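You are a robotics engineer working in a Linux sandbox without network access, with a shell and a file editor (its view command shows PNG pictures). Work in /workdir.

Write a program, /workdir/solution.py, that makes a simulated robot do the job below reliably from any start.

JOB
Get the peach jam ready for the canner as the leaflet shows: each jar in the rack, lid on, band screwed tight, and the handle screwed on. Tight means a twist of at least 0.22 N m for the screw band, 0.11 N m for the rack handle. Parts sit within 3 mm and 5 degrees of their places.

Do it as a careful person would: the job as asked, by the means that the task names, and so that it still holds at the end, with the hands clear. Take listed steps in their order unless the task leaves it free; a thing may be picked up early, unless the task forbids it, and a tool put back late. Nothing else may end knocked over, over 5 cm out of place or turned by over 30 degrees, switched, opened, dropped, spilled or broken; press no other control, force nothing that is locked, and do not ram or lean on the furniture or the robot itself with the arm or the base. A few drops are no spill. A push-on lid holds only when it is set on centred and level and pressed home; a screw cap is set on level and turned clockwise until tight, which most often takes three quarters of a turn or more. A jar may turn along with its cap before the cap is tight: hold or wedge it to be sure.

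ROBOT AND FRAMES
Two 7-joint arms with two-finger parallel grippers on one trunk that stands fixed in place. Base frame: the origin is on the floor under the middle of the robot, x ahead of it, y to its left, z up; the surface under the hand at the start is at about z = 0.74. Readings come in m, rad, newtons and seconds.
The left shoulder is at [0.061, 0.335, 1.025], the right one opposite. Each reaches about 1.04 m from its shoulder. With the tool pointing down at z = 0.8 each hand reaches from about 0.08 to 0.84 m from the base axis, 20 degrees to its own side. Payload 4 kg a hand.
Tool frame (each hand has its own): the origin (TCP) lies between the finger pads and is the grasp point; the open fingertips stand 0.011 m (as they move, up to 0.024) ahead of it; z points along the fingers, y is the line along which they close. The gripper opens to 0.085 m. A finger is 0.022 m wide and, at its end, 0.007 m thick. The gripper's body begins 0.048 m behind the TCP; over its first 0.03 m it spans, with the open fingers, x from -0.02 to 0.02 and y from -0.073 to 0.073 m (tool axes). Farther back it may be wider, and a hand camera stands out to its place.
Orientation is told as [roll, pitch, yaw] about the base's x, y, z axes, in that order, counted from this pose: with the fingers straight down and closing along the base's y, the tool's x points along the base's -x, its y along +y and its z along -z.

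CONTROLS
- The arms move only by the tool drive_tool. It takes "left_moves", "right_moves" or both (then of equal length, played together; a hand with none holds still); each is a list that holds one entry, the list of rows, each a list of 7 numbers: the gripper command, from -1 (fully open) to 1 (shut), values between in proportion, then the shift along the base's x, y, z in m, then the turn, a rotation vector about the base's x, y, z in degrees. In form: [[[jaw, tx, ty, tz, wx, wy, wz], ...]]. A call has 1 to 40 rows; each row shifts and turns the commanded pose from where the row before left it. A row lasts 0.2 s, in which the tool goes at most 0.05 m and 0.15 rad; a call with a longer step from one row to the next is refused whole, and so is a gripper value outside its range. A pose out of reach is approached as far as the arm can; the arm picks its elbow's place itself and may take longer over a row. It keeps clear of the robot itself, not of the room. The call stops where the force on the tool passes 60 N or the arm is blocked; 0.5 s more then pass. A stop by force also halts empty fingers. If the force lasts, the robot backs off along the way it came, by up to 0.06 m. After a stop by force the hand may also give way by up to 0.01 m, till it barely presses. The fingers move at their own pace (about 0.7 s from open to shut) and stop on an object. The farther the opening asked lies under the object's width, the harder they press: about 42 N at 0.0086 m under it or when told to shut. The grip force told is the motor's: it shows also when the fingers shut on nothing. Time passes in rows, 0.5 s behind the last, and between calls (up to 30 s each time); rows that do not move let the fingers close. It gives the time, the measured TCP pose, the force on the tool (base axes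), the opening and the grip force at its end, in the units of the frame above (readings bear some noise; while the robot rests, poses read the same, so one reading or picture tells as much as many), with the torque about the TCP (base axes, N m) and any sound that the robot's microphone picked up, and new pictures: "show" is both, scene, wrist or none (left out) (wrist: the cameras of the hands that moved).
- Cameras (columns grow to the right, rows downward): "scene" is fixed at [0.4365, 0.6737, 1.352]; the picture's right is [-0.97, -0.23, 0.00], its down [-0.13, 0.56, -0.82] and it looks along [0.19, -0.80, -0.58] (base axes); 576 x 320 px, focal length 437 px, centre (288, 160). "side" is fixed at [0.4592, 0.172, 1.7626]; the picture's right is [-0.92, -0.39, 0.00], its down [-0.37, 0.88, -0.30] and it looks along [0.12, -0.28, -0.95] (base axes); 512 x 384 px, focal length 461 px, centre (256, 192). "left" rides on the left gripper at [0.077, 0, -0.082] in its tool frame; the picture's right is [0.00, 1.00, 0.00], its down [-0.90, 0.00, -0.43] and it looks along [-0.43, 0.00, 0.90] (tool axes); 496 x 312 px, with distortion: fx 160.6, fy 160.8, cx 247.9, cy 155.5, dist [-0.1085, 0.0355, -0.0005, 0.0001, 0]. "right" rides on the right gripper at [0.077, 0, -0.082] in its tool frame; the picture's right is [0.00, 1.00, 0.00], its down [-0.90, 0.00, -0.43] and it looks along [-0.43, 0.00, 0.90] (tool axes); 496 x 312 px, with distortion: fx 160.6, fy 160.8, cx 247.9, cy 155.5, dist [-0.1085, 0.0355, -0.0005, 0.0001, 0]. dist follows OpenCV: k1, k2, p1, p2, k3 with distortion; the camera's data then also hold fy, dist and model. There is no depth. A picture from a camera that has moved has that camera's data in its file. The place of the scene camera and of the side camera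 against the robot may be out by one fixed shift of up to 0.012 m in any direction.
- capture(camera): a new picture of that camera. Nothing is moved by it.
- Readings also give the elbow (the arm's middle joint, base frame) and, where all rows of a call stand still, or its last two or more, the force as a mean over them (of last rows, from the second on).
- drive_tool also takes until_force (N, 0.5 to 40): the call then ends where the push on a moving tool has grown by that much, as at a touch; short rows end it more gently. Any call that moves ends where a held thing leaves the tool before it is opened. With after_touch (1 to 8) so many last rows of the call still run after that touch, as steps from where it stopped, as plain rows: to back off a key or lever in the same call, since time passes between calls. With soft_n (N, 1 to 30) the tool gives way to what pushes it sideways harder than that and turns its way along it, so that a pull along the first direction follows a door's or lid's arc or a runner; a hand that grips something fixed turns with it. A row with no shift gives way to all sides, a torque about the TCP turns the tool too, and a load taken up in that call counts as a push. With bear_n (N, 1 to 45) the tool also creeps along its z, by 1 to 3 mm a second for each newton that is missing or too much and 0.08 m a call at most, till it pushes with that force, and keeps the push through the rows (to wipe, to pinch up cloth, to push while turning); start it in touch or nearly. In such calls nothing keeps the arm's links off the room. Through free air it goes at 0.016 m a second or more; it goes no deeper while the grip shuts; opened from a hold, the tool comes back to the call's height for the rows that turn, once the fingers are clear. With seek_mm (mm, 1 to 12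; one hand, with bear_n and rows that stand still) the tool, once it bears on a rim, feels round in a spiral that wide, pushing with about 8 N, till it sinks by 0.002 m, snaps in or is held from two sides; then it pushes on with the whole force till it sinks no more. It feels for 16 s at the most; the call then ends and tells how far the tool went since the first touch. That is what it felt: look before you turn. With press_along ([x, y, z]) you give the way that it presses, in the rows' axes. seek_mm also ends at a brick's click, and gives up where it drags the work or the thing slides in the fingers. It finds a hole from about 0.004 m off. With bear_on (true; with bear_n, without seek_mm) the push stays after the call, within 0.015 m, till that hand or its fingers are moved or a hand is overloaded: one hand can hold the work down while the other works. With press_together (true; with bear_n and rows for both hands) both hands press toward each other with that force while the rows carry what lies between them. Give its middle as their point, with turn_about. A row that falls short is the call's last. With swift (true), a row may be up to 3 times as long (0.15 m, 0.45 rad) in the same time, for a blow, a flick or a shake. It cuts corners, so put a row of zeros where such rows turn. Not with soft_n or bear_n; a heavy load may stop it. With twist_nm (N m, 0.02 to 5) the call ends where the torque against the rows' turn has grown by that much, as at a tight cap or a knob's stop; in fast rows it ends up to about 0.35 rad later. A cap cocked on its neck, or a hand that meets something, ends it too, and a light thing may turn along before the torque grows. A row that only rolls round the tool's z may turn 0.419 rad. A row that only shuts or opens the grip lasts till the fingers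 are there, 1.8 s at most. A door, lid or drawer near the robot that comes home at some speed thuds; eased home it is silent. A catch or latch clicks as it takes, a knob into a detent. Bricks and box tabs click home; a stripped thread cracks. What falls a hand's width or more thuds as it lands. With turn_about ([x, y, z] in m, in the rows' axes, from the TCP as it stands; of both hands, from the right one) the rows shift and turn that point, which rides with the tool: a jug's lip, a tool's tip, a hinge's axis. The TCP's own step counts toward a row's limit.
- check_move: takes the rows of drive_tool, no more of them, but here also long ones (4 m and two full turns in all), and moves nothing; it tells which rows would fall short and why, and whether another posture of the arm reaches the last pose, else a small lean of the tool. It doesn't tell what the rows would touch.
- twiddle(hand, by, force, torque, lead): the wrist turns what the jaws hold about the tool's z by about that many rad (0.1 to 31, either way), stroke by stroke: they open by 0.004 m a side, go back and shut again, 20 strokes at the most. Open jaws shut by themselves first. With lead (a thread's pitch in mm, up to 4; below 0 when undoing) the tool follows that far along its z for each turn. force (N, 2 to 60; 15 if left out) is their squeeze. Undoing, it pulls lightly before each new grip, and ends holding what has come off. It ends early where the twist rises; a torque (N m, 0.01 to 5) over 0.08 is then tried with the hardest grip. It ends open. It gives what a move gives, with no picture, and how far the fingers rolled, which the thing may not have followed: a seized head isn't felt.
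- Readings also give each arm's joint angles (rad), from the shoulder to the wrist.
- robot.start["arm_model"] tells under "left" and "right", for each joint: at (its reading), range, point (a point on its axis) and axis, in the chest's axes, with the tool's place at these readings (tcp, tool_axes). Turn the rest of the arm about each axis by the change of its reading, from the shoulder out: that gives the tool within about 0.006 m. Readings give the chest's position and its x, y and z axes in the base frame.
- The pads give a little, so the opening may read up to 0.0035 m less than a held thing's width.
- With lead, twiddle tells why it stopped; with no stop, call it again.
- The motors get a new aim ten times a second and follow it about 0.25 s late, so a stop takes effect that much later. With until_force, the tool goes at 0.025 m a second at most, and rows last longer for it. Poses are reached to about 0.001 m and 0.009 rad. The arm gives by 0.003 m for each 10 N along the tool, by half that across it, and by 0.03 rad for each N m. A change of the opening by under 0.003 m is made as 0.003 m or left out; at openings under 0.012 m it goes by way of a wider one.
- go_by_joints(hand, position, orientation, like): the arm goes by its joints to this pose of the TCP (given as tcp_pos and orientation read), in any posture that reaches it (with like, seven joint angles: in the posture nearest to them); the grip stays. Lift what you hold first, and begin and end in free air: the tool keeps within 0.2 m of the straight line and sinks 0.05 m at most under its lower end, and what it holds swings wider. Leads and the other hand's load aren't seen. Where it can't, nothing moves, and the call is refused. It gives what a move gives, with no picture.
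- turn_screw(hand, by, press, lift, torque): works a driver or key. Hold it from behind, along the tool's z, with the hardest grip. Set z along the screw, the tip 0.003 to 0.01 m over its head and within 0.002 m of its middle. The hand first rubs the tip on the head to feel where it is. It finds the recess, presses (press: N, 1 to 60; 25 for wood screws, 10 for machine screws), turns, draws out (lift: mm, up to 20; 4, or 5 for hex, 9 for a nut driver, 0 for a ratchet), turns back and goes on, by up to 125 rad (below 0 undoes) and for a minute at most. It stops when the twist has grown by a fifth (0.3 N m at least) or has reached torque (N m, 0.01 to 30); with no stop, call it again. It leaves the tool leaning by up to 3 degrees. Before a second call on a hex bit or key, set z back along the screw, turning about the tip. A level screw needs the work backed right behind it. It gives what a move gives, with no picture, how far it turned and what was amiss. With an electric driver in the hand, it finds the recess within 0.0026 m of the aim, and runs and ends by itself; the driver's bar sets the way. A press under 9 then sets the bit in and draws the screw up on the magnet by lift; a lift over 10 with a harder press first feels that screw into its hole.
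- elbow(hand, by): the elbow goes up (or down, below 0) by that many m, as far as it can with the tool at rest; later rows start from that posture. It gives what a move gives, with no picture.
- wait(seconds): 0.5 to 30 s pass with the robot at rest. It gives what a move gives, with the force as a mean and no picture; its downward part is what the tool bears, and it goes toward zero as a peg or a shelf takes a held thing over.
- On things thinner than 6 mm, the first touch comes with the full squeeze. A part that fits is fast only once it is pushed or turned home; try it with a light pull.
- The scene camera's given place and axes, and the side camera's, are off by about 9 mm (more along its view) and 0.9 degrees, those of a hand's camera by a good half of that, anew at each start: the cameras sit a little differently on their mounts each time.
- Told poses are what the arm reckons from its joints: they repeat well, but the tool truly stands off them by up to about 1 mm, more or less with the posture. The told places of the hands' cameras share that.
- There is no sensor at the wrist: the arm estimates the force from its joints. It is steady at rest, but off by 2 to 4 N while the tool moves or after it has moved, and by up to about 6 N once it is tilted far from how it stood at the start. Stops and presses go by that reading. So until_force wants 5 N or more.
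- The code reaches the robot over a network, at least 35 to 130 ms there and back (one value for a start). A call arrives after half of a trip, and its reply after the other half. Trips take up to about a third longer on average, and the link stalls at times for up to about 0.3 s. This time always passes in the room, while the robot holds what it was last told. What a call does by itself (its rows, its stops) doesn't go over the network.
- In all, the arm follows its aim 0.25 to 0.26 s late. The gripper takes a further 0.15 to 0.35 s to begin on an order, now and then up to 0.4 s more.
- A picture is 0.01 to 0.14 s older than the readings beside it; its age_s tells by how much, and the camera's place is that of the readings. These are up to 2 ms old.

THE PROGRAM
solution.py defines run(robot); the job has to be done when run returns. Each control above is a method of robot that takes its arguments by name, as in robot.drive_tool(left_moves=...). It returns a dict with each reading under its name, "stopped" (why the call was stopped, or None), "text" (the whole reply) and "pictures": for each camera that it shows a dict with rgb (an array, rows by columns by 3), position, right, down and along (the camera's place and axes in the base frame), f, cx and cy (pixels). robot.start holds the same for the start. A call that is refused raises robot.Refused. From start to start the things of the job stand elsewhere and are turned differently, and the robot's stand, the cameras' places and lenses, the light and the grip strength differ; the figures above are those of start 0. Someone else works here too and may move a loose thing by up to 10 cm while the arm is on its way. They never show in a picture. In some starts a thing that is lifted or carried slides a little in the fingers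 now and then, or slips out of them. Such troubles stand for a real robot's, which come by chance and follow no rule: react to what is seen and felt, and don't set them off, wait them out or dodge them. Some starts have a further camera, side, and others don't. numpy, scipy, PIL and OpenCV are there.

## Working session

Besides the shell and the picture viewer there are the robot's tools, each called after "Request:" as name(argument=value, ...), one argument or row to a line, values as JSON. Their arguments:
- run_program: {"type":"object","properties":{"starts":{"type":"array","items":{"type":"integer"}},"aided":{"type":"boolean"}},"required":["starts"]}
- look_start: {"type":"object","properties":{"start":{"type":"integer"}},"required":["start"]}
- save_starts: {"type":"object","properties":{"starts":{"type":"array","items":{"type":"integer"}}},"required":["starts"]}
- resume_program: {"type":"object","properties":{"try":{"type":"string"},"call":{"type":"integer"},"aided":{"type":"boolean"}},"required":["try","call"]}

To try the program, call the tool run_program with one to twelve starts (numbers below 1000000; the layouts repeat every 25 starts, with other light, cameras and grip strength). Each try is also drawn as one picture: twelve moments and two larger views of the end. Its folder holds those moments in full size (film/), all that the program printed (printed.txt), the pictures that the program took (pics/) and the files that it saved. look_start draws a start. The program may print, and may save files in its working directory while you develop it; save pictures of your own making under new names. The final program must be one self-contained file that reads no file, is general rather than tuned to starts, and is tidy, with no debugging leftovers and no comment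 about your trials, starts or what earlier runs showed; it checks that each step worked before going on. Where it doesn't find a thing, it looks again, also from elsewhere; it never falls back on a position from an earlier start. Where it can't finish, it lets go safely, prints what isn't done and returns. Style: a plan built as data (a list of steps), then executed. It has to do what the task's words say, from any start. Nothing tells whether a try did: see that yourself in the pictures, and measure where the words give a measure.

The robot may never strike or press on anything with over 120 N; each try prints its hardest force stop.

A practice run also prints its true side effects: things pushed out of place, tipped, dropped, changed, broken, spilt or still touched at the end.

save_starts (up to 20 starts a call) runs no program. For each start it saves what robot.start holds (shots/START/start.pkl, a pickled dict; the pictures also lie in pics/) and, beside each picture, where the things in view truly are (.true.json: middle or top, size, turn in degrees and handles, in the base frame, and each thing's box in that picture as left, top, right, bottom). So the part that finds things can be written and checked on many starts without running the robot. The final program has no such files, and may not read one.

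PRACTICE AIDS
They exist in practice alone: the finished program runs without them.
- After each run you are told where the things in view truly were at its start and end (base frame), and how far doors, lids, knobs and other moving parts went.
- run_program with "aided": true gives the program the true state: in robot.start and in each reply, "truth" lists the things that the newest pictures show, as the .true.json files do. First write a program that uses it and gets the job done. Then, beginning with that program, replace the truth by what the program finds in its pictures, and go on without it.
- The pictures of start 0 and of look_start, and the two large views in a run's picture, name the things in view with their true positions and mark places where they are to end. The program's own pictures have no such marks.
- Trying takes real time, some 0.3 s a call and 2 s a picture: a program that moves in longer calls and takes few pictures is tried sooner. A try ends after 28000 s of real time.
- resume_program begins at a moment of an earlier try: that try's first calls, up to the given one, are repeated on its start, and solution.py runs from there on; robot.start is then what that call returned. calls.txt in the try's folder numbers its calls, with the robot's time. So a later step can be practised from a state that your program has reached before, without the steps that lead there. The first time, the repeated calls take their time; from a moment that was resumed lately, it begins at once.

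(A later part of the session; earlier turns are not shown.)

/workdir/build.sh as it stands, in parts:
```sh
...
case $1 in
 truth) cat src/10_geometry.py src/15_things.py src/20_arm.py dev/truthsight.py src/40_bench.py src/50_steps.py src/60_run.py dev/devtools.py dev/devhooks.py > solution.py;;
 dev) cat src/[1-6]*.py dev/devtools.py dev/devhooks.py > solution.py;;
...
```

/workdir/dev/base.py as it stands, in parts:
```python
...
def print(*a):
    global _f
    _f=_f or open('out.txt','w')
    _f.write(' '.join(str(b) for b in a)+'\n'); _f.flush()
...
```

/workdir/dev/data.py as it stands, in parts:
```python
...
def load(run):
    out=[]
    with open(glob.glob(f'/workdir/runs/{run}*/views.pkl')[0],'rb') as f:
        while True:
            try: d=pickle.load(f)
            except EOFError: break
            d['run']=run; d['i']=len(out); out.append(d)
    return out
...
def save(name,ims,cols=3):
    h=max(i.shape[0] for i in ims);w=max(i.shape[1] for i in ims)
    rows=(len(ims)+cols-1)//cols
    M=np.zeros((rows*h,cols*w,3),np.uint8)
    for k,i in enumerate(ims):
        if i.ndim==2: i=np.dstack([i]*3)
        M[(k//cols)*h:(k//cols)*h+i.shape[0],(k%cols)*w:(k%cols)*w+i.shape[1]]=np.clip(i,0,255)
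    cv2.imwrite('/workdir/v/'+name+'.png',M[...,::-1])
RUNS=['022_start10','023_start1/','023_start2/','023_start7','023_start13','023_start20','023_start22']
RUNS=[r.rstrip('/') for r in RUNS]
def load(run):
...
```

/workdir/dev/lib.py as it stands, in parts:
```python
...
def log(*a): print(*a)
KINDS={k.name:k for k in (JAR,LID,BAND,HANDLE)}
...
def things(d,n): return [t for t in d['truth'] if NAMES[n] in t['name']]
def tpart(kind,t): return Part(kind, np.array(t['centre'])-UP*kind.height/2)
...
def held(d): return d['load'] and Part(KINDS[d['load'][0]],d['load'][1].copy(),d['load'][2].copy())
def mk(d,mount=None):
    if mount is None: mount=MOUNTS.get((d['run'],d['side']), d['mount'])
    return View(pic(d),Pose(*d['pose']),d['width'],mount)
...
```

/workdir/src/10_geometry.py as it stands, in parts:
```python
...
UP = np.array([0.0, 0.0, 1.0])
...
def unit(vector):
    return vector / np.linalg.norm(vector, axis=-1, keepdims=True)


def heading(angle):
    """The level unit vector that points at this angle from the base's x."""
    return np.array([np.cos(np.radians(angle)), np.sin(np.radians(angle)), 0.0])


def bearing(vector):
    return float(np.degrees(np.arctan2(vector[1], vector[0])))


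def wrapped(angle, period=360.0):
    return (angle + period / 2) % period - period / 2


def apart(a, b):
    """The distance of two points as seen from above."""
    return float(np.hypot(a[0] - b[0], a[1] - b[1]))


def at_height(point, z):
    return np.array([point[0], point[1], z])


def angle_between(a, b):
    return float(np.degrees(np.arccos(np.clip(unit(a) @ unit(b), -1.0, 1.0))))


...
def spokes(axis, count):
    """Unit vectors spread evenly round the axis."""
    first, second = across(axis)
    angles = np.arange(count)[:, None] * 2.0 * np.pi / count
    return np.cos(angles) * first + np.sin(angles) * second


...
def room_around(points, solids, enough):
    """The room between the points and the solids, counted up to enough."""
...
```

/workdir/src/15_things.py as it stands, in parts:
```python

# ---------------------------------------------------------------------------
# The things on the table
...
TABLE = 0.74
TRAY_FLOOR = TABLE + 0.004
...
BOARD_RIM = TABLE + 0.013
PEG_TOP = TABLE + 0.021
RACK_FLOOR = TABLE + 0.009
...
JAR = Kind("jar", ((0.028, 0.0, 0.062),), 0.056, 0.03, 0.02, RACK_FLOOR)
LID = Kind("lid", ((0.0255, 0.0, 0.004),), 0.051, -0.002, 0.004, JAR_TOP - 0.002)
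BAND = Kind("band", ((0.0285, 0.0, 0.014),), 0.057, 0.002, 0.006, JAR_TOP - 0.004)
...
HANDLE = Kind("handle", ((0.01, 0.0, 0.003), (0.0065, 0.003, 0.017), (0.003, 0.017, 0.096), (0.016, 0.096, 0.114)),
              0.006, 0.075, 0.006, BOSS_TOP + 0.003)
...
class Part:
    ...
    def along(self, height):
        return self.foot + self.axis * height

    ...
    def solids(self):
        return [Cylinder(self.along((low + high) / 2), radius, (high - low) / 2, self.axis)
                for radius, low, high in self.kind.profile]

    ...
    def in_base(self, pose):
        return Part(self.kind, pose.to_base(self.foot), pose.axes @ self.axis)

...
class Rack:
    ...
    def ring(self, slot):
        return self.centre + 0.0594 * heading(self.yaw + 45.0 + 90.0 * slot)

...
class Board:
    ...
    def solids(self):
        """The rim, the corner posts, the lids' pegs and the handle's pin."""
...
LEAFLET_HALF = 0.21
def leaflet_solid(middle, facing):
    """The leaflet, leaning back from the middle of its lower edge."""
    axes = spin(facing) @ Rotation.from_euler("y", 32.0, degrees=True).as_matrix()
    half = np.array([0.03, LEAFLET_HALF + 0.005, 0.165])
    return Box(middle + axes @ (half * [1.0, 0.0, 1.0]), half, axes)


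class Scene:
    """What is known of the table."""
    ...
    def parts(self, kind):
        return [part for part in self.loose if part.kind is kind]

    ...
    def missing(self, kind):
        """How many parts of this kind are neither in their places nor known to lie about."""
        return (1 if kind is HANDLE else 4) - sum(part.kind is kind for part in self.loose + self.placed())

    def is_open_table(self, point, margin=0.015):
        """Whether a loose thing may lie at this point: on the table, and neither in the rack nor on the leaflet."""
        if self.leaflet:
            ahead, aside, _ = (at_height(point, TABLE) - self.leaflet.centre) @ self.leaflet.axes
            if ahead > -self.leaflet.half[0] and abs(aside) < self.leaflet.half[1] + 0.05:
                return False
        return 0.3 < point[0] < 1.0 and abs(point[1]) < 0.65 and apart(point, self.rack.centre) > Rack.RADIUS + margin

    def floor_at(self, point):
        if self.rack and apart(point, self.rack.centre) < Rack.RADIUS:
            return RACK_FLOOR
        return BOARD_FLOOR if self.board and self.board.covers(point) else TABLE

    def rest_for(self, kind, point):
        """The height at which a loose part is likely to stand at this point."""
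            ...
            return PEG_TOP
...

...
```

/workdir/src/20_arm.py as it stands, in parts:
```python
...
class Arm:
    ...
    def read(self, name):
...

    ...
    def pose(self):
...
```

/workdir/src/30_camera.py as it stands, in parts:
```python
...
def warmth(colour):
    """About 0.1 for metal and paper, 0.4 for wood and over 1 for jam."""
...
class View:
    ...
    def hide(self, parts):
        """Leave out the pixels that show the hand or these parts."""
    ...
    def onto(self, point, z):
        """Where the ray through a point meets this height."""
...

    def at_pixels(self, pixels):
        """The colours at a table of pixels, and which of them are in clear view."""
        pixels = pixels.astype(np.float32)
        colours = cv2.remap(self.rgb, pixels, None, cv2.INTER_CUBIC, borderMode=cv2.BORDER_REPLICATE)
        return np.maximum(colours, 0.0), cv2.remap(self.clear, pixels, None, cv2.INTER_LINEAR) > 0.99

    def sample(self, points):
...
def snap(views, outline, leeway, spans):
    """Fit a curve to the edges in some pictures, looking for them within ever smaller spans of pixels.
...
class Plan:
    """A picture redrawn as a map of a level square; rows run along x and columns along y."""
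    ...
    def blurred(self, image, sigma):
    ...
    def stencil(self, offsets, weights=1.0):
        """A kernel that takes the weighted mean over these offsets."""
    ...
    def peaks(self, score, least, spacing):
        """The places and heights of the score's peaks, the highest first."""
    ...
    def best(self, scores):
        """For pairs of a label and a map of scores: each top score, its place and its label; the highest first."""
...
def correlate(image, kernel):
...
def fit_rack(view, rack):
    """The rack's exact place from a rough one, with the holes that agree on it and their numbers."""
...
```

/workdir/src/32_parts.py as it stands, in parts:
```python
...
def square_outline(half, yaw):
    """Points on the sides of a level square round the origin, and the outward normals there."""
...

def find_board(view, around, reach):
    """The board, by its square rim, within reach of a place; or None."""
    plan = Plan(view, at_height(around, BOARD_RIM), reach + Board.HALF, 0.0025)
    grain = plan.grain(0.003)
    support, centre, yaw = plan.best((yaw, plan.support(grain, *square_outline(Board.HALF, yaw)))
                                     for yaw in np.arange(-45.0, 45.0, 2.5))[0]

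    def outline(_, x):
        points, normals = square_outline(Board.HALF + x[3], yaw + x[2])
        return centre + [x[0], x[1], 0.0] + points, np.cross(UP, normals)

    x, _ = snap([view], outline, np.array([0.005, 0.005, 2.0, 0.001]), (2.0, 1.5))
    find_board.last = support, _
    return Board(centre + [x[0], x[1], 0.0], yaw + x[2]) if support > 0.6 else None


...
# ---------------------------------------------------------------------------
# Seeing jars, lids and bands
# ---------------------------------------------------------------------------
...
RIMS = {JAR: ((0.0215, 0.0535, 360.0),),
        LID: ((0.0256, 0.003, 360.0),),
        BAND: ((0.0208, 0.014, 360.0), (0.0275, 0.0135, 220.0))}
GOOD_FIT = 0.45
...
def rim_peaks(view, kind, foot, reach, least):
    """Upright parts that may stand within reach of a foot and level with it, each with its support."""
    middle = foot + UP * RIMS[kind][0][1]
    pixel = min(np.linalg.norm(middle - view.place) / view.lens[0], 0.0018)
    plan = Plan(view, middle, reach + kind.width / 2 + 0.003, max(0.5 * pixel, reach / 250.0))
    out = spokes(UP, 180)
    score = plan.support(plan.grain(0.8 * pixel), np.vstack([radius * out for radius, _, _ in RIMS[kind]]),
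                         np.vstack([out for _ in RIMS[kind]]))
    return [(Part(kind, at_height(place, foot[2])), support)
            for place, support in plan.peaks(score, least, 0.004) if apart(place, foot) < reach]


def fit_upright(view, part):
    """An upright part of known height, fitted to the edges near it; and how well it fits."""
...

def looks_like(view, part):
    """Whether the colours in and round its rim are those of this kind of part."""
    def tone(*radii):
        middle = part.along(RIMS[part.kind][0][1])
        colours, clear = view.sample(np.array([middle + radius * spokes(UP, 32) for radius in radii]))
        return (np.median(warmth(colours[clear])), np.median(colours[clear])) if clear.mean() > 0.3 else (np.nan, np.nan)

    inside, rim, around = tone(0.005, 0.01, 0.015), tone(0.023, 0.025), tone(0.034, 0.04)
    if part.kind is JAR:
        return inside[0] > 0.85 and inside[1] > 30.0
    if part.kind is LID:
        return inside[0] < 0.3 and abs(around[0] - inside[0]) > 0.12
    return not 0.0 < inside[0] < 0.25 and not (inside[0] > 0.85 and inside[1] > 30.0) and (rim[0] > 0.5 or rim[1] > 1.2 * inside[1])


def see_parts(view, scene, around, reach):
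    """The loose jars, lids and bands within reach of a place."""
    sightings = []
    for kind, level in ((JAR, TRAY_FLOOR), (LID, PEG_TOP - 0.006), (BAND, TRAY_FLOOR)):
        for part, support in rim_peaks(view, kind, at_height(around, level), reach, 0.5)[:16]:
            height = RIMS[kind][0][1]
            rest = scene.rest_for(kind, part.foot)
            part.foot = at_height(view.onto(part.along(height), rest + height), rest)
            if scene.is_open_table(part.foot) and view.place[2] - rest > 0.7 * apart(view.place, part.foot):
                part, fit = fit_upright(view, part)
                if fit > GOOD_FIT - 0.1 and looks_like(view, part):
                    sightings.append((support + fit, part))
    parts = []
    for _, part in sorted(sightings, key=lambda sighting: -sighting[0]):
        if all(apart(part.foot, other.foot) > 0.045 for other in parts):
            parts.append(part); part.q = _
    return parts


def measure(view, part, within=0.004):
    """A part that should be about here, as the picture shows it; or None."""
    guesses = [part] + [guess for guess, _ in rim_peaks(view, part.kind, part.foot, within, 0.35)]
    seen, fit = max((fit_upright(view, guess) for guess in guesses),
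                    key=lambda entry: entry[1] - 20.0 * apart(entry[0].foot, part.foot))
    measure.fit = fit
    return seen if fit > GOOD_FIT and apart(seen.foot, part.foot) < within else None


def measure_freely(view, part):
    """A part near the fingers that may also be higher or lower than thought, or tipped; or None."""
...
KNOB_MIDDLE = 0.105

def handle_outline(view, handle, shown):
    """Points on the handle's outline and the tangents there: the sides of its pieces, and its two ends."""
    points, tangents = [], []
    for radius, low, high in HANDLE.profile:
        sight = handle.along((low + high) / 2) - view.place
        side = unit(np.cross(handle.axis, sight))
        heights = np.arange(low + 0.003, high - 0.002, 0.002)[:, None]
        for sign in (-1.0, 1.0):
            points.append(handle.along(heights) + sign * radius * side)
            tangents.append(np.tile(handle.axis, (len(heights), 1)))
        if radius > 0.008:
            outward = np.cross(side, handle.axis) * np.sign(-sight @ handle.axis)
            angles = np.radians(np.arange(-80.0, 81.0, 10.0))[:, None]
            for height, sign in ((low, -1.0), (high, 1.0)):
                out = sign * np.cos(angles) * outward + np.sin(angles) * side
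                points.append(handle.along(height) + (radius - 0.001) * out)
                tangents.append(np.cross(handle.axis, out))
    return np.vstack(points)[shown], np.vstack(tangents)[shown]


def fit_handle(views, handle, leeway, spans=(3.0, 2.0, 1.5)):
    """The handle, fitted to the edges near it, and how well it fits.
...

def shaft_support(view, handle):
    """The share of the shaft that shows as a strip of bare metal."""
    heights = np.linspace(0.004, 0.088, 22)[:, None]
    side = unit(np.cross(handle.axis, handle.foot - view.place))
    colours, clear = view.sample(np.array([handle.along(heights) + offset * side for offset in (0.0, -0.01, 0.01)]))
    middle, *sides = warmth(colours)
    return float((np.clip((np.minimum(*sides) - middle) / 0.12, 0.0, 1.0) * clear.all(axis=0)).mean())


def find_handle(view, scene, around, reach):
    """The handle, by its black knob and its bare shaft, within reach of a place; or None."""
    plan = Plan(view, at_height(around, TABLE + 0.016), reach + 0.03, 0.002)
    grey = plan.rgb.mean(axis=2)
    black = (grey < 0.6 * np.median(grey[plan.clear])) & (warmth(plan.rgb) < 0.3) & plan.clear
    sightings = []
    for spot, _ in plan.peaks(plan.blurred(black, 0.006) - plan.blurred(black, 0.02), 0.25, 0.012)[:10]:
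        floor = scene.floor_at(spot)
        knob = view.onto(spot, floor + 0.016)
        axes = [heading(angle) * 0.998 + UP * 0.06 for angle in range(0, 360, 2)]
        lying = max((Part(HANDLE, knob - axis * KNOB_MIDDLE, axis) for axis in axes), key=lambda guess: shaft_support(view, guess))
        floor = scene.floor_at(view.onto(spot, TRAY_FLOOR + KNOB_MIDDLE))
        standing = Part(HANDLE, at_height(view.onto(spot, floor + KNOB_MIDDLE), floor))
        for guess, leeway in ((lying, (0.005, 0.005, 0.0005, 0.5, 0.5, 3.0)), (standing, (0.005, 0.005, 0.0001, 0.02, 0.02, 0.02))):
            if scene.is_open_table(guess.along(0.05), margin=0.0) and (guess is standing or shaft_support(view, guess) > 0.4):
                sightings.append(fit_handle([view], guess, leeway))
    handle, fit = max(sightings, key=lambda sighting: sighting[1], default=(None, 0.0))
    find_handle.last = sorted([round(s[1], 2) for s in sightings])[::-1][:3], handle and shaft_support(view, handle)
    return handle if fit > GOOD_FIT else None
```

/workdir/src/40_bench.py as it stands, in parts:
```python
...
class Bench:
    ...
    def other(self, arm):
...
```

```bash
cd /workdir && python3 - <<'E'
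p='src/32_parts.py'; s=open(p).read()
a=s.index('def find_board'); b=s.index('# ------',a)
s=s[:a]+'''def see_board(view):
    """The likeliest place of the board in a picture from above, by its square rim; and how plainly it shows."""
    plan = Plan(view, view.middle(BOARD_RIM), 0.2 + Board.HALF, 0.0025)
    grain = plan.grain(0.003)
    support, centre, yaw = plan.best((yaw, plan.support(grain, *square_outline(Board.HALF, yaw)))
                                     for yaw in np.arange(-45.0, 45.0, 2.5))[0]

    def outline(_, x):
        points, normals = square_outline(Board.HALF + x[3], yaw + x[2])
        return centre + [x[0], x[1], 0.0] + points, np.cross(UP, normals)

    x, fit = snap([view], outline, np.array([0.005, 0.005, 2.0, 0.001]), (2.0, 1.5))
    colours, clear = view.sample(centre + square_outline(0.11, yaw)[0][None])
    wooden = (warmth(colours[clear]) > 0.28).sum() > 0.8 * clear.sum()
    return Board(centre + [x[0], x[1], 0.0], yaw + x[2]), (support + fit) / 2 * wooden


def find_board(views):
    board, plainness = max(map(see_board, views), key=lambda sighting: sighting[1])
    find_board.last = plainness
    return board if plainness > 0.72 else None


def find_leaflet(views, rack):
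    """The leaflet behind the rack, by its lower edge: a long line with wood before it and paper behind; or None."""
    paper = 0.0
    for view in views:
        plan = Plan(view, at_height(rack.centre + [0.15, 0.0, 0.0], TABLE), 0.15 + LEAFLET_HALF, 0.003)
        white = (warmth(plan.rgb) < 0.28) & (plan.rgb.mean(axis=2) > 0.7 * np.median(view.rgb))
        paper = paper + np.where(white, 1.0, -1.0) * plan.clear
    steps = np.linspace(-LEAFLET_HALF, LEAFLET_HALF, 140)[:, None]
    depths = np.array([-0.012, -0.008, -0.003, 0.003, 0.006, 0.009])

    def score(facing):
        offsets = np.vstack([depth * heading(facing) + steps * heading(facing + 90.0) for depth in depths])
        return correlate(np.sign(paper), plan.stencil(offsets, np.repeat(np.sign(depths), len(steps))))

    support, middle, facing = plan.best((facing, score(facing)) for facing in np.arange(-30.0, 31.0, 1.0))[0]
    find_leaflet.last = support, middle, facing
    return leaflet_solid(middle, facing) if support > 0.5 else None


'''+s[b:]
s=s.replace('''        BAND: ((0.0208, 0.014, 360.0), (0.0275, 0.0135, 220.0))}''','''        BAND: ((0.0208, 0.014, 360.0), (0.0275, 0.0135, 220.0)),
        HANDLE: ((0.0155, 0.111, 360.0),)}''').replace("# Seeing jars, lids and bands","# Seeing round parts that stand upright")
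s=s.replace("reach + kind.width / 2 + 0.003","reach + 0.032")
a=s.index('def looks_like'); b=s.index('def measure(')
s=s[:a]+'''def looks_like(view, part):
    """Whether the part is in clear view, with the colours of its kind inside, on and round its rim."""
    radius, height, _ = RIMS[part.kind][0]
    tones = []
    for shares, least in (((0.2, 0.45, 0.7), 0.95), ((1.1, 1.2), 0.7), ((1.55, 1.7), 0.4)):
        colours, clear = view.sample(np.array([part.along(height) + radius * share * spokes(UP, 32) for share in shares]))
        if clear.mean() < least:
            return False
        tones.append((np.median(warmth(colours[clear])), np.median(colours[clear])))
    (inner_warmth, inner_light), (rim_warmth, rim_light), (outer_warmth, outer_light) = tones
    jam = inner_warmth > 0.85 and inner_light > 30.0
    bare = inner_warmth < 0.3 and outer_warmth > inner_warmth + 0.12
    return {JAR: jam,
            LID: bare and inner_light > 0.65 * outer_light,
            HANDLE: bare and inner_light < 0.75 * outer_light,
            BAND: not jam and not bare and (rim_warmth > 0.5 or rim_light > 1.2 * inner_light)}[part.kind]


def see_upright(view, scene, around, reach):
    """The loose parts that stand within reach of a place, each with how plainly it shows."""
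    sightings = []
    for kind, level in ((JAR, TRAY_FLOOR), (LID, PEG_TOP - 0.006), (BAND, TRAY_FLOOR), (HANDLE, TRAY_FLOOR)):
        height = RIMS[kind][0][1]
        if view.place[2] < level + height + 0.06:
            continue
        for part, support in rim_peaks(view, kind, at_height(around, level), reach, 0.5)[:16]:
            rest = scene.rest_for(kind, part.foot)
            part.foot = at_height(view.onto(part.along(height), rest + height), rest)
            if scene.is_open_table(part.foot) and angle_between(view.place - part.top, UP) < 55.0:
                part, fit = fit_upright(view, part)
                if support + fit > 1.15 and looks_like(view, part):
                    sightings.append((part, (support + fit) / 2))
    return sightings


def take_stock(sightings, scene):
    """Add the plainest of the sightings to the scene, as far as parts are missing there."""
    for part, _ in sorted(sightings, key=lambda sighting: -sighting[1]):
        if scene.missing(part.kind) > 0 and not scene.loose_near(part):
            scene.loose.append(part); part.q = _


'''+s[b:]
a=s.index('def find_handle')
s=s[:a]+'''def see_lying_handle(view, scene, around, reach):
    """Where the handle may lie within reach of a place, by its black knob and bare shaft; with how plainly it shows."""
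    plan = Plan(view, at_height(around, TABLE + 0.016), reach + 0.03, 0.002)
    grey = plan.rgb.mean(axis=2)
    black = (grey < 0.7 * np.median(grey[plan.clear])) & (warmth(plan.rgb) < 0.3) & plan.clear
    axes = [unit(heading(angle) + UP * 0.06) for angle in range(0, 360, 2)]
    sightings = []
    for spot, _ in plan.peaks(plan.blurred(black, 0.006) - plan.blurred(black, 0.02), 0.2, 0.008)[:16]:
        if scene.is_open_table(spot, margin=0.0):
            knob = view.onto(spot, scene.floor_at(spot) + 0.016)
            guess = max((Part(HANDLE, knob - axis * KNOB_MIDDLE, axis) for axis in axes),
                        key=lambda guess: shaft_support(view, guess))
            if shaft_support(view, guess) > 0.4:
                handle, fit = fit_handle([view], guess, (0.005, 0.005, 0.0005, 0.5, 0.5, 3.0))
                if fit > GOOD_FIT and shaft_support(view, handle) > 0.65:
                    sightings.append((handle, fit + 0.3 * shaft_support(view, handle)))
    return sightings


def see_loose(view, scene, around, reach):
    return see_upright(view, scene, around, reach) + see_lying_handle(view, scene, around, reach)
'''
open(p,'w').write(s)
p='src/30_camera.py'; s=open(p).read()
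s=s.replace('''    def at_pixels(self''','''    def middle(self, z):
        """The point at this height that shows in the middle of the picture."""
        return self.onto(self.place + self.axes[:, 2], z)

    def at_pixels(self''')
open(p,'w').write(s)
p='src/15_things.py'; s=open(p).read()
s=s.replace('''    def is_open_table''','''    def loose_near(self, part):
        """The loose parts that take up some of the same room as this one."""
        return [other for other in self.loose if room_around(part.points(), other.solids(), 0.0) < -0.003
                or apart(part.foot, other.foot) < 0.02]

    def is_open_table''')
open(p,'w').write(s)
E
cd dev && cat > t8.py <<'E'
from lib import *
import sys
def scene_for(r,D):
    sc=Scene(); T=things(D[0],'rack')[0]; sc.rack=Rack(at_height(T['centre'],RACK_FLOOR),wrapped(T['yaw'],90))
    S=[d for d in D if 'survey' in d['tag']][:4]; V=[mk(d) for d in S]
    sc.leaflet=find_leaflet(V,sc.rack); sc.board=find_board(V)
    return sc,S,V
if __name__=='__main__':
  for r in sys.argv[1:] or RUNS:
    D=load(r); t0=time.time(); sc,S,V=scene_for(r,D)
    print(r,'leaflet',round(find_leaflet.last[0],2),find_leaflet.last[1]-sc.rack.centre,find_leaflet.last[2],'board',round(find_board.last,2))
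    A=[]
    for d,v in zip(S,V):
        ps=see_loose(v,sc,v.middle(TABLE),0.32); A+=ps
        def desc(p,q):
            e=min([apart(t['centre'],p.along(p.kind.height/2)) for e in S for t in things(e,p.kind.name)] or [9])
            return '%s%.0f(%.2f)'%(p.kind.name[0],e*1e3,q) + ('' if e<0.01 else str(p.foot))
        print('     ',d['i'],' '.join(sorted(desc(*x) for x in ps)))
    take_stock(A,sc); print('  =>',' '.join(sorted(desc(p,p.q) for p in sc.loose)),len(sc.loose),'t',round(time.time()-t0,1))
E
python3 t8.py
```

```text
022_start10 leaflet 0.99 [ 0.165  0.027 -0.009] -6.0 board 0.91
      6 j1(0.87) j1(0.90) j2(0.76) j2(0.87) l2(0.71)
      7 b2(0.76) b8(0.68) j1(0.76) j1(0.89) j2(0.77) l1(0.80) l2(0.80)
      13 b0(0.89) b1(0.68) l1(0.73) l1(0.76) l1(0.76) l3(0.75)
      14 b0(0.75) b0(0.94) b1(0.78) b1(0.79) h3(1.00) l0(0.76) l0(0.78) l0(0.78) l7(0.58)
  => b0(0.75) b0(0.94) b1(0.78) b1(0.79) h3(1.00) j1(0.89) j1(0.90) j2(0.77) j2(0.87) l0(0.78) l1(0.76) l1(0.80) l2(0.80) 13 t 9.3
023_start1 leaflet 0.99 [ 0.159 -0.027 -0.009] 6.0 board 0.86
      6 j1(0.86) j1(0.89) j2(0.88)
      7 j0(0.89) j1(0.87)
      13 b1(0.77) b1(0.82) b1(0.91) b1(0.96) l1(0.71) l1(0.81) l1(0.82) l1(0.83)
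      14 b0(0.78) b1(0.86) h2(0.64) l0(0.73) l1(0.64) l1(0.74) l1(0.80) l141(0.66)[ 0.6875 -0.3711  0.748 ]
  => b1(0.82) b1(0.86) b1(0.91) b1(0.96) h2(0.64) j1(0.86) j1(0.89) j2(0.88) l0(0.73) l1(0.81) l1(0.82) l1(0.83) 12 t 7.9
023_start2 leaflet 0.98 [ 0.141  0.06  -0.009] 2.0 board 0.91
      6 j1(0.77) j1(0.77) j1(0.79) j1(0.91)
      7 j1(0.84) j2(0.58) j2(0.69)
      13 b0(0.81) b1(0.68) b1(0.79) b1(0.96) l0(0.74) l1(0.68) l1(0.71) l1(0.76) l1(0.81)
      14 b1(0.67) b1(0.76) b1(0.92) h1(1.04) l0(0.74) l1(0.70)
  => b1(0.76) b1(0.79) b1(0.92) b1(0.96) h1(1.04) j1(0.77) j1(0.77) j1(0.79) j1(0.91) l0(0.74) l0(0.74) l1(0.76) l1(0.81) 13 t 8.9
023_start7 leaflet 1.0 [ 0.141 -0.024 -0.009] -1.0 board 0.85
      6 h457(0.70)[0.6217 0.1604 0.7496] j0(0.93) j1(0.95) j1(0.96)
      7 j0(0.89) j2(0.94)
      13 b1(0.83) b1(0.83) b1(0.93) b1(0.95) b7(0.63) h1(0.85) l0(0.73) l0(0.79) l1(0.71) l1(0.86)
      14 b1(0.73) b1(0.96) b1(0.96) h1(0.79) l1(0.73) l1(0.84)
  => b1(0.83) b1(0.95) b1(0.96) b1(0.96) h1(0.85) j0(0.93) j1(0.95) j1(0.96) l0(0.73) l0(0.79) l1(0.71) l1(0.86) 12 t 7.8
023_start13 leaflet 0.99 [ 0.165 -0.021 -0.009] 0.0 board 0.89
      6 j1(0.86) j1(0.87) j1(0.89) j1(0.91)
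      7 j0(0.85) j1(0.83) j1(0.89) j2(0.75)
      13 b2(0.96) b3(0.77) b3(0.78) b3(0.79) l1(0.71) l1(0.76) l2(0.74) l2(0.78)
      14 b1(0.82) b1(0.84) b2(0.73) h5(0.98) l0(0.71) l0(0.74) l1(0.66) l3(0.65)
  => b1(0.82) b1(0.84) b2(0.96) b3(0.79) h5(0.98) j1(0.86) j1(0.87) j1(0.89) j1(0.91) l1(0.71) l1(0.76) l2(0.74) l2(0.78) 13 t 8.5
023_start20 leaflet 0.99 [ 0.171 -0.036 -0.009] 7.0 board 0.85
      6 j1(0.92) j1(0.92) j2(0.85) j2(0.90)
      7 j0(0.95) j1(0.94) j2(0.89) j3(0.91)
      13 b0(0.77) b1(0.85) b1(0.94) l1(0.71) l1(0.75) l1(0.78) l1(0.80)
      14 b1(0.82) b1(0.87) b1(0.93) b2(0.93) b9(0.65) h1(0.85) l0(0.69) l1(0.76) l2(0.68) l3(0.68)
  => b1(0.82) b1(0.87) b1(0.93) b1(0.94) h1(0.85) j0(0.95) j1(0.94) j2(0.90) j3(0.91) l1(0.71) l1(0.75) l1(0.78) l1(0.80) 13 t 8.2
023_start22 leaflet 0.99 [ 0.153  0.009 -0.009] 8.0 board 0.93
      6 j0(0.76) j0(0.77) j0(0.83) j1(0.74)
      7 b9(0.63) j2(0.67) j2(0.72) j2(0.78)
      13 b1(0.72) b1(0.77) b2(0.82) l1(0.68) l1(0.70) l1(0.71) l2(0.67)
      14 b1(0.70) b1(0.78) b2(0.76) h1(1.02) l1(0.65) l2(0.64) l2(0.69)
  => b1(0.77) b1(0.78) b2(0.76) b2(0.82) h1(1.02) j0(0.76) j0(0.83) j1(0.74) j2(0.78) l1(0.70) l1(0.71) l2(0.67) l2(0.69) 13 t 8.6
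```

```bash
cd /workdir/dev && cat h1.py | head -50; cat h2.py h3.py; cat > t9.py <<'E'
from lib import *
ims=[]
for r in ('014','015','016'):
    for l in pickle.load(open(f'/workdir/runs/{r}_start3/log.pkl','rb')):
        T=[t for t in l['truth'] or [] if 'handle' in t['name']]
        print(r,l['cam'],l['tag'],l['read']['right_tcp_pos'],l['read']['right_orientation'],T and (T[0]['centre'],T[0]['tilt']))
        if l['cam']=='right': ims.append(cv2.resize(l['pic']['rgb'][0:260,148:348],None,fx=1.6,fy=1.6,interpolation=cv2.INTER_CUBIC))
save('a',ims[:12],6)
E
python3 t9.py
```

```text
def run(robot):
    link=Link(robot); R=Arm(link,'right'); L=Arm(link,'left')
    rack=np.array([0.593,0.116,0.749])
    axis=unit(heading(67.6)+UP*0.05); mid=np.array([0.723,-0.236,0.753])
    local=np.array([0,0,tips_ahead(0.006)-0.0075])
    def pick(mid,axis,yaw,tl,s,local):
        g=Pose.putting(local,mid+axis*s,yaw,tl)
        R.opening=0.03
        R.go(R.pose.raised_to(0.9)); R.go(g.raised_to(0.9)); R.go(g.shifted(UP*0.06)); show(R,'hover'); snap(link,'right','hover')
        R.go(g.shifted(UP*0.01)); R.settle(g.shifted(UP*0.01)); log(R.touch(g)); show(R,'at')
        R.grip(0); show(R,'grip'); snap(link,'right','grip')
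        p=R.pose; la=p.axes.T@axis; foot=p.axes.T@(mid-axis*0.057-p.point); log('in tool',la,foot)
        return la,foot
    la,foot=pick(mid,axis,-112.4,0,0.02,local)
    p=R.pose
    R.go(p.shifted(UP*0.04)); log(truth(link,'handle'))
    axis=unit(heading(180)+UP*0.05); mid=np.array([0.62,-0.36,0.753])
    q=Pose.putting(foot,mid-axis*0.057,0,0)
    R.go(q.shifted(UP*0.04)); R.go(q.shifted(UP*0.006)); log(R.touch(q.shifted(-UP*0.004),5,0.002)); show(R,'laid'); R.grip(0.03); R.go(q.shifted(UP*0.05)); log(truth(link,'handle'))
    snap(link,'right','laid')
    tl=-40
    la,foot=pick(mid,axis,-180,tl,0.018,np.array([0,0,tips_ahead(0.006)-0.005]))
    p=R.pose
    R.go(p.shifted(UP*0.16)); show(R,'lift'); log(truth(link,'handle')); snap(link,'right','lift')
    t2=tl+90-2.9
    log(tool_axes(-150,t2)@la)
    up=Pose.putting(foot,at_height(rack,0.83),-7,t2)
    R.go(Pose(np.array([0.5,-0.25,0.92]),-7,t2)); show(R,'upright'); log(truth(link,'handle')); snap(link,'right','upright')
    R.go(up); R.settle(up); show(R,'over'); log(truth(link,'handle')); snap(link,'right','over')
    q=up.shifted(-UP*0.05); R.go(q); R.settle(q); show(R,'near'); log(truth(link,'handle')); snap(link,'right','near'); snap(link,'scene')
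    log(R.touch(q.shifted(-UP*0.025),5,0.002)); show(R,'touch'); log('foot',R.pose.to_base(foot),truth(link,'handle')); snap(link,'right','touch')
def run(robot):
    link=Link(robot); R=Arm(link,'right'); L=Arm(link,'left'); R.opening=0
    rack=np.array([0.593,0.116,0.749])
    p=R.pose
    grip=np.array([0,0,0.019])
    q=Pose.putting(grip,at_height(rack,p.to_base(grip)[2]+0.004)+np.array([0.002,0.001,0]),-7,50)
    R.go(p.shifted(UP*0.004)); R.go(q); R.settle(q); show(R,'near'); log(truth(link,'handle'))
    log(R.touch(q.shifted(-UP*0.02),5,0.002)); show(R,'touch'); log(truth(link,'handle'))
    rep=link.call('drive_tool',right_moves=[[[1,0,0,0,0,0,0]]*3],bear_n=8,seek_mm=5,press_along=[0,0,-1]); say(rep); show(R,'seek'); log(truth(link,'handle'))
    snap(link,'right','seek')
    R.grip(0.02); show(R,'open'); link.call('wait',seconds=3); log(truth(link,'handle'))
    R.go(R.pose.backed(0.06)); log(truth(link,'handle')); snap(link,'right','free')
def run(robot):
    link=Link(robot); R=Arm(link,'right'); L=Arm(link,'left'); R.opening=0.05
    rack=np.array([0.594,0.116,0.749])
    R.go(Pose(np.array([0.45,-0.3,1.0]),-7,0))
    L.opening=0.05
    g=Pose(at_height(rack,0.884),180,0)
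    L.go(g.raised_to(0.95)); snap(link,'left','knob'); L.go(g); L.settle(g); show(L,'at'); snap(link,'left','knob0')
    def st(): 
        T=link.call('capture',camera='left')['truth']
        log('    ',[(t['centre'],t['yaw'],t['tilt']) for t in T if 'handle' in t['name'] or 'canning rack' in t['name']])
    st()
    for i in range(8):
        rep=link.call('twiddle',hand='left',by=3.0,force=15,torque=0.2,lead=1.5); say(rep); show(L,'tw'); st()
014 right hover [0.7306, -0.2178, 0.8298] [0.002, 0.002, -1.962] ([0.723, -0.236, 0.753], 87)
014 right grip [0.7308, -0.2177, 0.7713] [-0.001, -0.007, -1.962] ([0.723, -0.236, 0.753], 87)
014 right laid [0.5996, -0.3597, 0.8219] [0.0, 0.0, -0.001] ([0.621, -0.36, 0.753], 87)
014 right hover [0.5901, -0.359, 0.829] [0.009, 0.695, -3.131] ([0.621, -0.36, 0.753], 87)
014 right grip [0.5911, -0.3598, 0.7699] [0.002, 0.703, -3.136] ([0.619, -0.359, 0.756], 90)
014 right lift [0.5896, -0.3597, 0.9288] [0.002, 0.701, -3.136] ([0.619, -0.359, 0.914], 90)
014 right upright [0.5015, -0.2506, 0.9206] [0.007, -0.824, -0.131] ([0.514, -0.252, 0.891], 3)
014 right over [0.5769, 0.1175, 0.9165] [-0.002, -0.829, -0.12] ([0.588, 0.117, 0.888], 2)
014 right near [0.5775, 0.1173, 0.8668] [0.0, -0.817, -0.12] ([0.59, 0.116, 0.837], 3)
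014 scene  [0.5775, 0.1173, 0.8668] [0.0, -0.817, -0.12] ([0.59, 0.116, 0.837], 3)
014 right touch [0.5783, 0.1174, 0.8586] [0.002, -0.824, -0.124] ([0.591, 0.116, 0.829], 3)
015 right seek [0.5802, 0.1179, 0.8499] [-0.003, -0.876, -0.129] ([0.594, 0.116, 0.821], 0)
015 right free [0.5343, 0.1239, 0.8881] [-0.004, -0.876, -0.127] ([0.594, 0.116, 0.821], 0)
016 left knob [0.4504, -0.3, 0.9996] [0.002, 0.0, -0.12] ([0.594, 0.116, 0.821], 0)
016 left knob0 [0.4503, -0.3, 0.9995] [0.002, 0.0, -0.12] ([0.594, 0.116, 0.821], 0)
```

View /workdir/v/a.png

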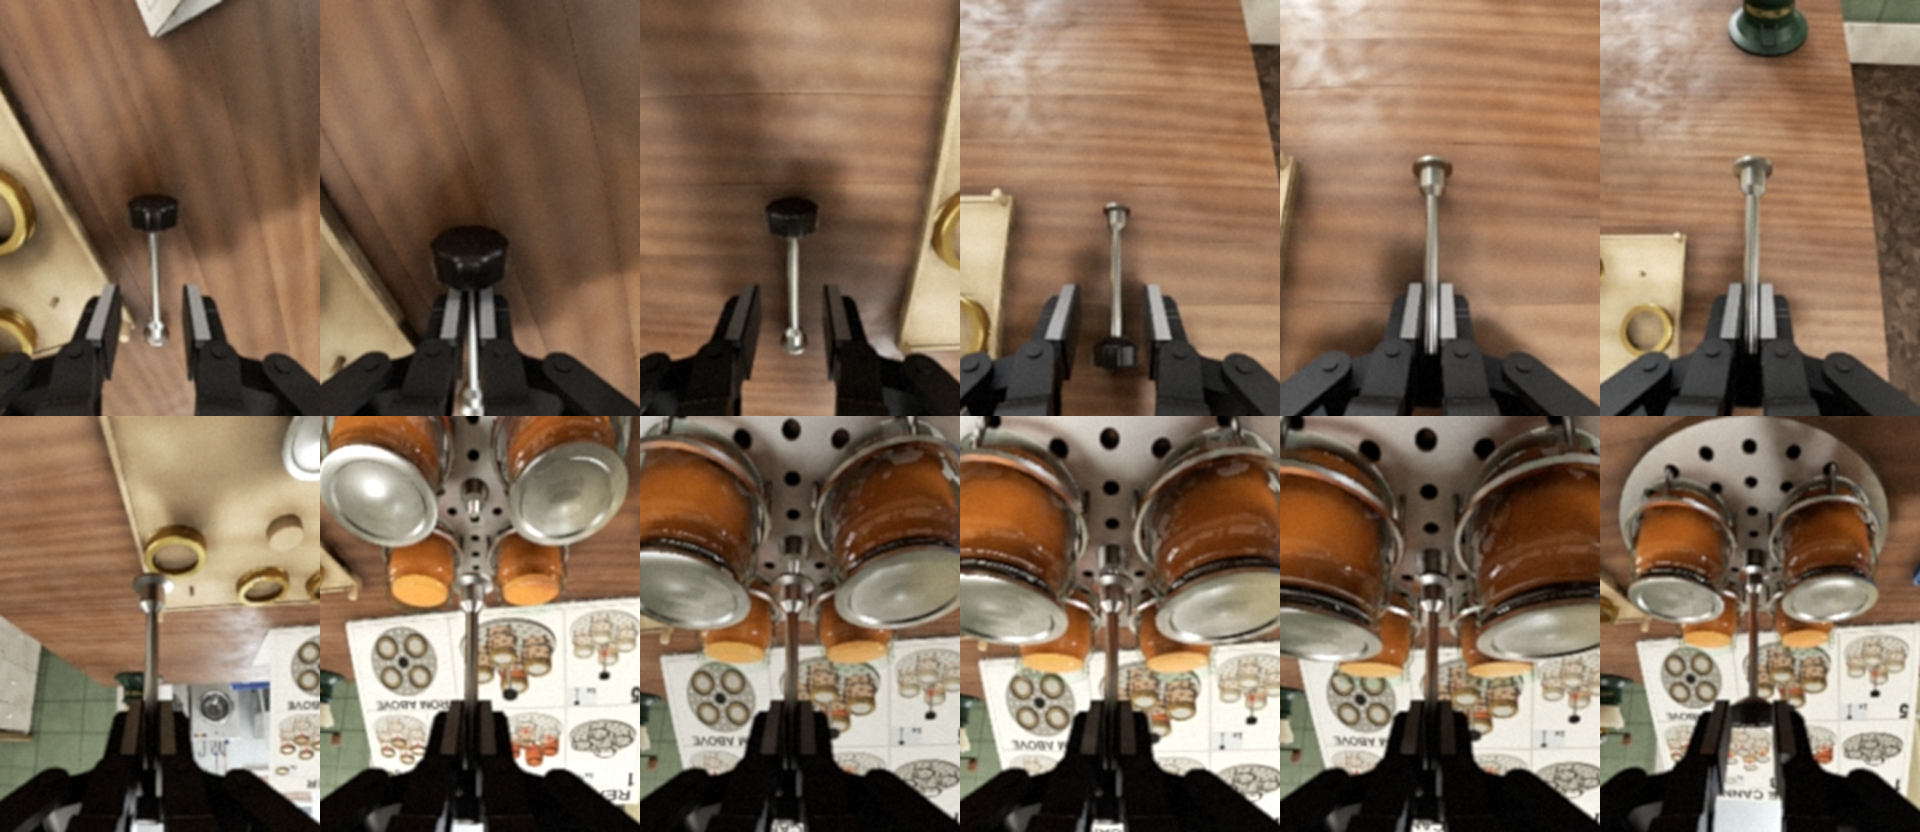

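```bash
cd /workdir && python3 - <<'E'
p='src/32_parts.py'; s=open(p).read()
a=s.index('def handle_outline'); b=s.index('def shaft_support')
s=s[:a]+'''def handle_outline(view, handle):
    """Points on the handle's outline and the tangents there: the sides of its pieces, and the rims of both ends."""
    points, tangents = [], []
    for radius, low, high in HANDLE.profile:
        sight = handle.along((low + high) / 2) - view.place
        side = unit(np.cross(handle.axis, sight))
        heights = np.arange(low + 0.003, high - 0.002, 0.002)[:, None]
        for sign in (-1.0, 1.0):
            points.append(handle.along(heights) + sign * radius * side)
            tangents.append(np.tile(handle.axis, (len(heights), 1)))
        if radius > 0.008:
            onward = np.cross(side, handle.axis) * np.sign(-sight @ handle.axis)
            angles = np.radians(np.arange(-80.0, 81.0, 10.0))[:, None]
            for height, sign in ((low, -1.0), (high, 1.0)):
                out = sign * np.cos(angles) * onward + np.sin(angles) * side
                points.append(handle.along(height) + (radius - 0.0005) * out)
                tangents.append(np.cross(handle.axis, out))
    return np.vstack(points), np.vstack(tangents)


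def shifted_handle(handle, shift, turn):
    """The handle after a shift and a turn about the place where the fingers take it."""
    axis = Rotation.from_rotvec(turn, degrees=True).apply(handle.axis)
    return Part(HANDLE, handle.along(HANDLE.grip_height) + shift - axis * HANDLE.grip_height, axis)


def fit_handle(views, handle, shifts, turns, length=HANDLE.height):
    """The handle, fitted to the edges along so much of its length; and how well it fits.

    The shifts and turns are the ways in which it may be off, each as long as is to be expected.
    """
    def moved(x):
        return shifted_handle(handle, x[:len(shifts)] @ shifts, x[len(shifts):] @ turns)

    def counted(view):
        points = handle_outline(view, handle)[0]
        heights, rays, knob = (points - handle.foot) @ handle.axis, points - view.place, handle.along(KNOB_MIDDLE) - view.place
        hidden = (np.linalg.norm(np.cross(unit(rays), knob), axis=1) < 0.018) & (heights < KNOB_MIDDLE - 0.01)
        return (heights < length + 0.001) & ~hidden

    shown = {view: counted(view) for view in views}
    x, fit = snap(views, lambda view, x: [table[shown[view]] for table in handle_outline(view, moved(x))],
                  np.ones(len(shifts) + len(turns)), (3.0, 2.0, 1.5))
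    return moved(x), fit


def measure_handle(views, handle, rise=0.0005, tip=0.5):
    """The handle that lies or stands about here, and how well it fits; it may be higher by rise and tipped by tip."""
    return fit_handle(views, handle, np.diag([0.005, 0.005, rise]), np.diag([tip, tip, 3.0]))


def measure_held_handle(view, handle):
    """The handle in the fingers, by its socket: it may have tipped about their line or slid along its shaft; or None."""
    hinge = view.pose.axes[:, 1]
    shifts = np.array([0.0005 * hinge, 0.0003 * np.cross(hinge, handle.axis), 0.0015 * handle.axis])
    fits = []
    for turn in np.arange(-15.0, 15.1, 2.5):
        guess = shifted_handle(handle, 0.0, hinge * turn)
        seen, fit = fit_handle([view], guess, shifts, 5.0 * hinge[None], length=0.025)
        fits.append((fit - 0.01 * angle_between(seen.axis, handle.axis), seen))
    fit, seen = max(fits, key=lambda entry: entry[0])
    measure_held_handle.last = [round(f[0], 2) for f in fits]
    return seen if fit > GOOD_FIT else None


'''+s[b:]
s=s.replace("fit_handle([view], guess, (0.005, 0.005, 0.0005, 0.5, 0.5, 3.0))","measure_handle([view], guess)")
s=s.replace("& (warmth(plan.rgb) < 0.3) & plan.clear\n    axes","& (np.abs(warmth(plan.rgb) - 0.05) < 0.25) & plan.clear\n    axes")
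s=s.replace("/ 0.12, 0.0, 1.0) * clear.all(axis=0)).mean())","/ 0.12, 0.0, 1.0) * (middle > -0.2) * clear.all(axis=0)).mean())")
open(p,'w').write(s)
E
cd dev && cat > t10.py <<'E'
from lib import *
np.set_printoptions(precision=2)
GOOD=['022_start10','023_start7','023_start13','023_start20','023_start22']
acc={}
for r in GOOD:
    D=load(r)
    for d in D:
        if not d['load']: continue
        v=mk(d); kind=KINDS[d['load'][0]]; exp=held(d).in_base(v.pose)
        seen=measure_freely(v,exp); L=measure_freely.last
        st='off' if d['tag'].startswith('look_from') else 'low'
        e=(seen.foot-exp.foot)@v.pose.axes*1e3 if seen else [99]*3
        acc.setdefault((kind.name,st),[]).append([*e,L[0],L[1],*(L[2]@v.pose.axes*1e3),L[3]])
        if seen is None or np.abs(e).max()>2: print('held',r,d['i'],kind.name,e,L)
        if st=='off':
            v.hide([exp]); T=things(d,'rack')[0]; rk=Rack(at_height(T['centre'],RACK_FLOOR),wrapped(T['yaw'],90))
            f,H,_=fit_rack(v,rk); row=[len(H),*(f.centre-rk.centre)[:2]*1e3,f.yaw-rk.yaw]
            if kind is not JAR:
                slot=int(d['step'].split()[-1]); k2=JAR if kind is LID else LID
                p=min([tpart(k2,t) for t in things(d,k2.name)],key=lambda p:apart(p.foot,rk.ring(slot)))
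                m=measure(v,p); row+=[*((m.foot-p.foot-(f.ring(slot)-rk.ring(slot)))[:2]*1e3 if m else [99,99]),measure.fit]
            acc.setdefault((kind.name,'rack'),[]).append(row)
for k,a in sorted(acc.items()):
    a=np.array(a); print(k,len(a),'\n   mean',a.mean(0),'sd',a.std(0),'\n   min',a.min(0),'max',a.max(0))
# handle
for r in RUNS:
    D=load(r); H=[d for d in D if 'handle_looks' in d['tag']]
    if not H: continue
    from t8 import scene_for
    sc,S,V=scene_for(r,D); A=sum([see_loose(v,sc,v.middle(TABLE),0.32) for v in V],[]); take_stock(A,sc); h=sc.parts(HANDLE)[0]
    T=things(H[0],'handle')[0]
    for sub in([0],[1],[2],[1,2]):
        g,f=measure_handle([mk(H[i]) for i in sub],h,0.004,3.0)
        print(r,sub,(g.along(0.057)-T['centre'])*1e3,round(g.lean,1),T['tilt'],round(bearing(g.axis),1),round(f,2))
E
python3 t10.py
```

```text
held 022_start10 29 jar [ 2.79  0.71 -1.72] (0.5041166837098169, 0.6789930888584682, array([ 0., -0.,  0.]), 0.5893686892549123)
held 023_start13 47 lid [-5.89  3.37  5.98] (0.420630289160687, 0.7057043581592793, array([-0.  , -0.01, -0.01]), 7.2220342943946445)
held 023_start20 32 jar [ 5.93  0.25 -4.25] (0.4716045116556102, 0.6699115208217076, array([ 0.01, -0.  ,  0.  ]), 3.3801860482610193)
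held 023_start20 37 jar [ 5.19  0.18 -3.43] (0.5856723785400391, 0.7101148877825055, array([ 0., -0.,  0.]), 3.0556771953716177)
('band', 'low') 18 
   mean [ 0.08  0.12  0.    0.78  0.78  0.76 -0.   -0.64  1.44] sd [0.61 0.26 0.16 0.08 0.07 0.59 0.04 0.46 1.22] 
   min [-1.03 -0.3  -0.4   0.6   0.59 -0.43 -0.08 -1.37  0.2 ] max [1.04 0.57 0.26 0.88 0.87 1.81 0.07 0.53 3.99]
('band', 'off') 18 
   mean [ 0.16  0.11  0.03  0.82  0.82  0.92 -0.01 -0.84  1.24] sd [0.66 0.29 0.17 0.09 0.08 0.43 0.04 0.35 1.1 ] 
   min [-1.   -0.23 -0.32  0.61  0.62  0.19 -0.07 -1.46  0.05] max [ 1.27  0.75  0.36  0.94  0.94  1.75  0.08 -0.11  3.77]
('band', 'rack') 18 
   mean [16.39  0.05 -0.56  0.    0.22  0.17  0.75] sd [3.9  0.57 0.6  0.47 0.64 0.47 0.06] 
   min [ 8.   -0.78 -1.36 -0.73 -1.06 -0.84  0.65] max [22.    1.01  0.65  0.56  1.36  1.02  0.85]
('jar', 'low') 20 
   mean [ 0.01  0.53 -0.02  0.7   0.73  0.09  0.02 -0.07  0.41] sd [0.66 0.35 0.23 0.09 0.08 1.06 0.06 0.66 0.4 ] 
   min [-0.86 -0.04 -0.57  0.51  0.6  -1.87 -0.2  -1.44  0.01] max [1.48 1.3  0.75 0.85 0.87 2.48 0.12 1.02 1.53]
('jar', 'off') 20 
   mean [ 0.63  0.51 -0.54  0.7   0.74  1.15  0.   -0.75  0.94] sd [1.87 0.36 1.19 0.11 0.08 2.11 0.13 1.3  0.92] 
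   min [-1.11 -0.07 -4.25  0.47  0.61 -1.87 -0.38 -4.25  0.05] max [5.93 1.23 0.   0.9  0.9  6.45 0.28 0.68 3.38]
('jar', 'rack') 20 
   mean [31.1   0.17  0.1   0.17] sd [5.09 0.55 0.61 0.45] 
   min [22.   -0.82 -0.82 -0.44] max [39.    1.08  1.03  0.92]
('lid', 'low') 20 
   mean [-0.1   0.09  0.17  0.71  0.77  0.03  0.21 -0.22  1.14] sd [0.79 0.51 0.57 0.11 0.05 0.84 0.76 0.95 1.05] 
   min [-1.63 -0.51 -0.72  0.47  0.68 -2.02 -0.26 -2.75  0.13] max [1.01 1.85 1.71 0.86 0.87 1.91 2.86 1.71 4.51]
('lid', 'off') 20 
   mean [-0.24  0.17  0.32  0.77  0.78 -0.06  0.25 -0.    1.06] sd [1.46 0.78 1.31 0.11 0.06 1.38 1.12 1.51 1.55] 
   min [-5.89 -0.47 -0.23  0.42  0.65 -5.74 -0.11 -1.62  0.04] max [1.09 3.37 5.98 0.91 0.89 1.23 5.13 6.   7.22]
('lid', 'rack') 20 
   mean [18.55  0.1  -0.77  0.09  0.03  0.2   0.85] sd [2.48 0.71 0.64 0.43 0.6  0.47 0.06] 
   min [13.   -1.11 -2.07 -0.75 -0.76 -0.79  0.72] max [22.    1.07  0.32  0.53  1.06  1.17  0.95]
023_start1 [0] [ 1.33 -0.35 -1.2 ] 1.9 0 176.6 0.78
023_start1 [1] [ 1.56 -2.55  1.23] 1.7 0 105.8 0.53
023_start1 [2] [-0.19 -0.46 -4.94] 0.9 0 53.2 0.69
023_start1 [1, 2] [ 0.24 -0.48 -3.83] 0.5 0 91.6 0.6
023_start2 [0] [ 0.72 -0.99 -2.62] 87.1 82 148.5 0.72
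023_start2 [1] [ 0.18 -0.69 -1.46] 87.5 82 148.7 0.76
023_start2 [2] [ 0.62 -0.72 -1.36] 85.9 82 149.0 0.73
023_start2 [1, 2] [ 0.44 -0.76 -1.46] 86.2 82 148.8 0.71
023_start7 [0] [ 0.67 -0.74 -2.46] 87.3 83 -135.7 0.63
023_start7 [1] [-0.19 -0.57 -1.16] 85.1 83 -136.5 0.61
023_start7 [2] [ 0.   -0.41 -0.47] 85.5 83 -135.6 0.52
023_start7 [1, 2] [-0.   -0.35 -0.55] 84.1 83 -135.9 0.55
023_start13 [0] [ 1.57  1.04 -2.62] 83.9 92 58.9 0.52
023_start13 [1] [ 1.76  1.5  -4.03] 84.0 92 57.1 0.53
023_start13 [2] [ 2.95  3.7  -2.95] 87.4 92 56.6 0.54
023_start13 [1, 2] [ 2.11  2.26 -3.54] 84.7 92 56.9 0.53
023_start20 [0] [ 0.83  1.06 -0.56] 90.8 83 -40.5 0.53
023_start20 [1] [ 1.58 -0.8   3.18] 89.3 83 -39.9 0.56
023_start20 [2] [1.98 0.11 3.39] 87.6 83 -41.4 0.44
023_start20 [1, 2] [ 1.37 -0.65  3.4 ] 87.6 83 -40.0 0.51
023_start22 [0] [-0.42 -0.89 -0.15] 92.7 87 5.4 0.72
023_start22 [1] [ 0.31 -0.97 -5.13] 88.2 87 5.6 0.7
023_start22 [2] [ 1.22 -0.26 -4.29] 90.0 87 5.6 0.7
023_start22 [1, 2] [ 1.22 -0.57 -3.95] 90.8 87 5.7 0.67
```

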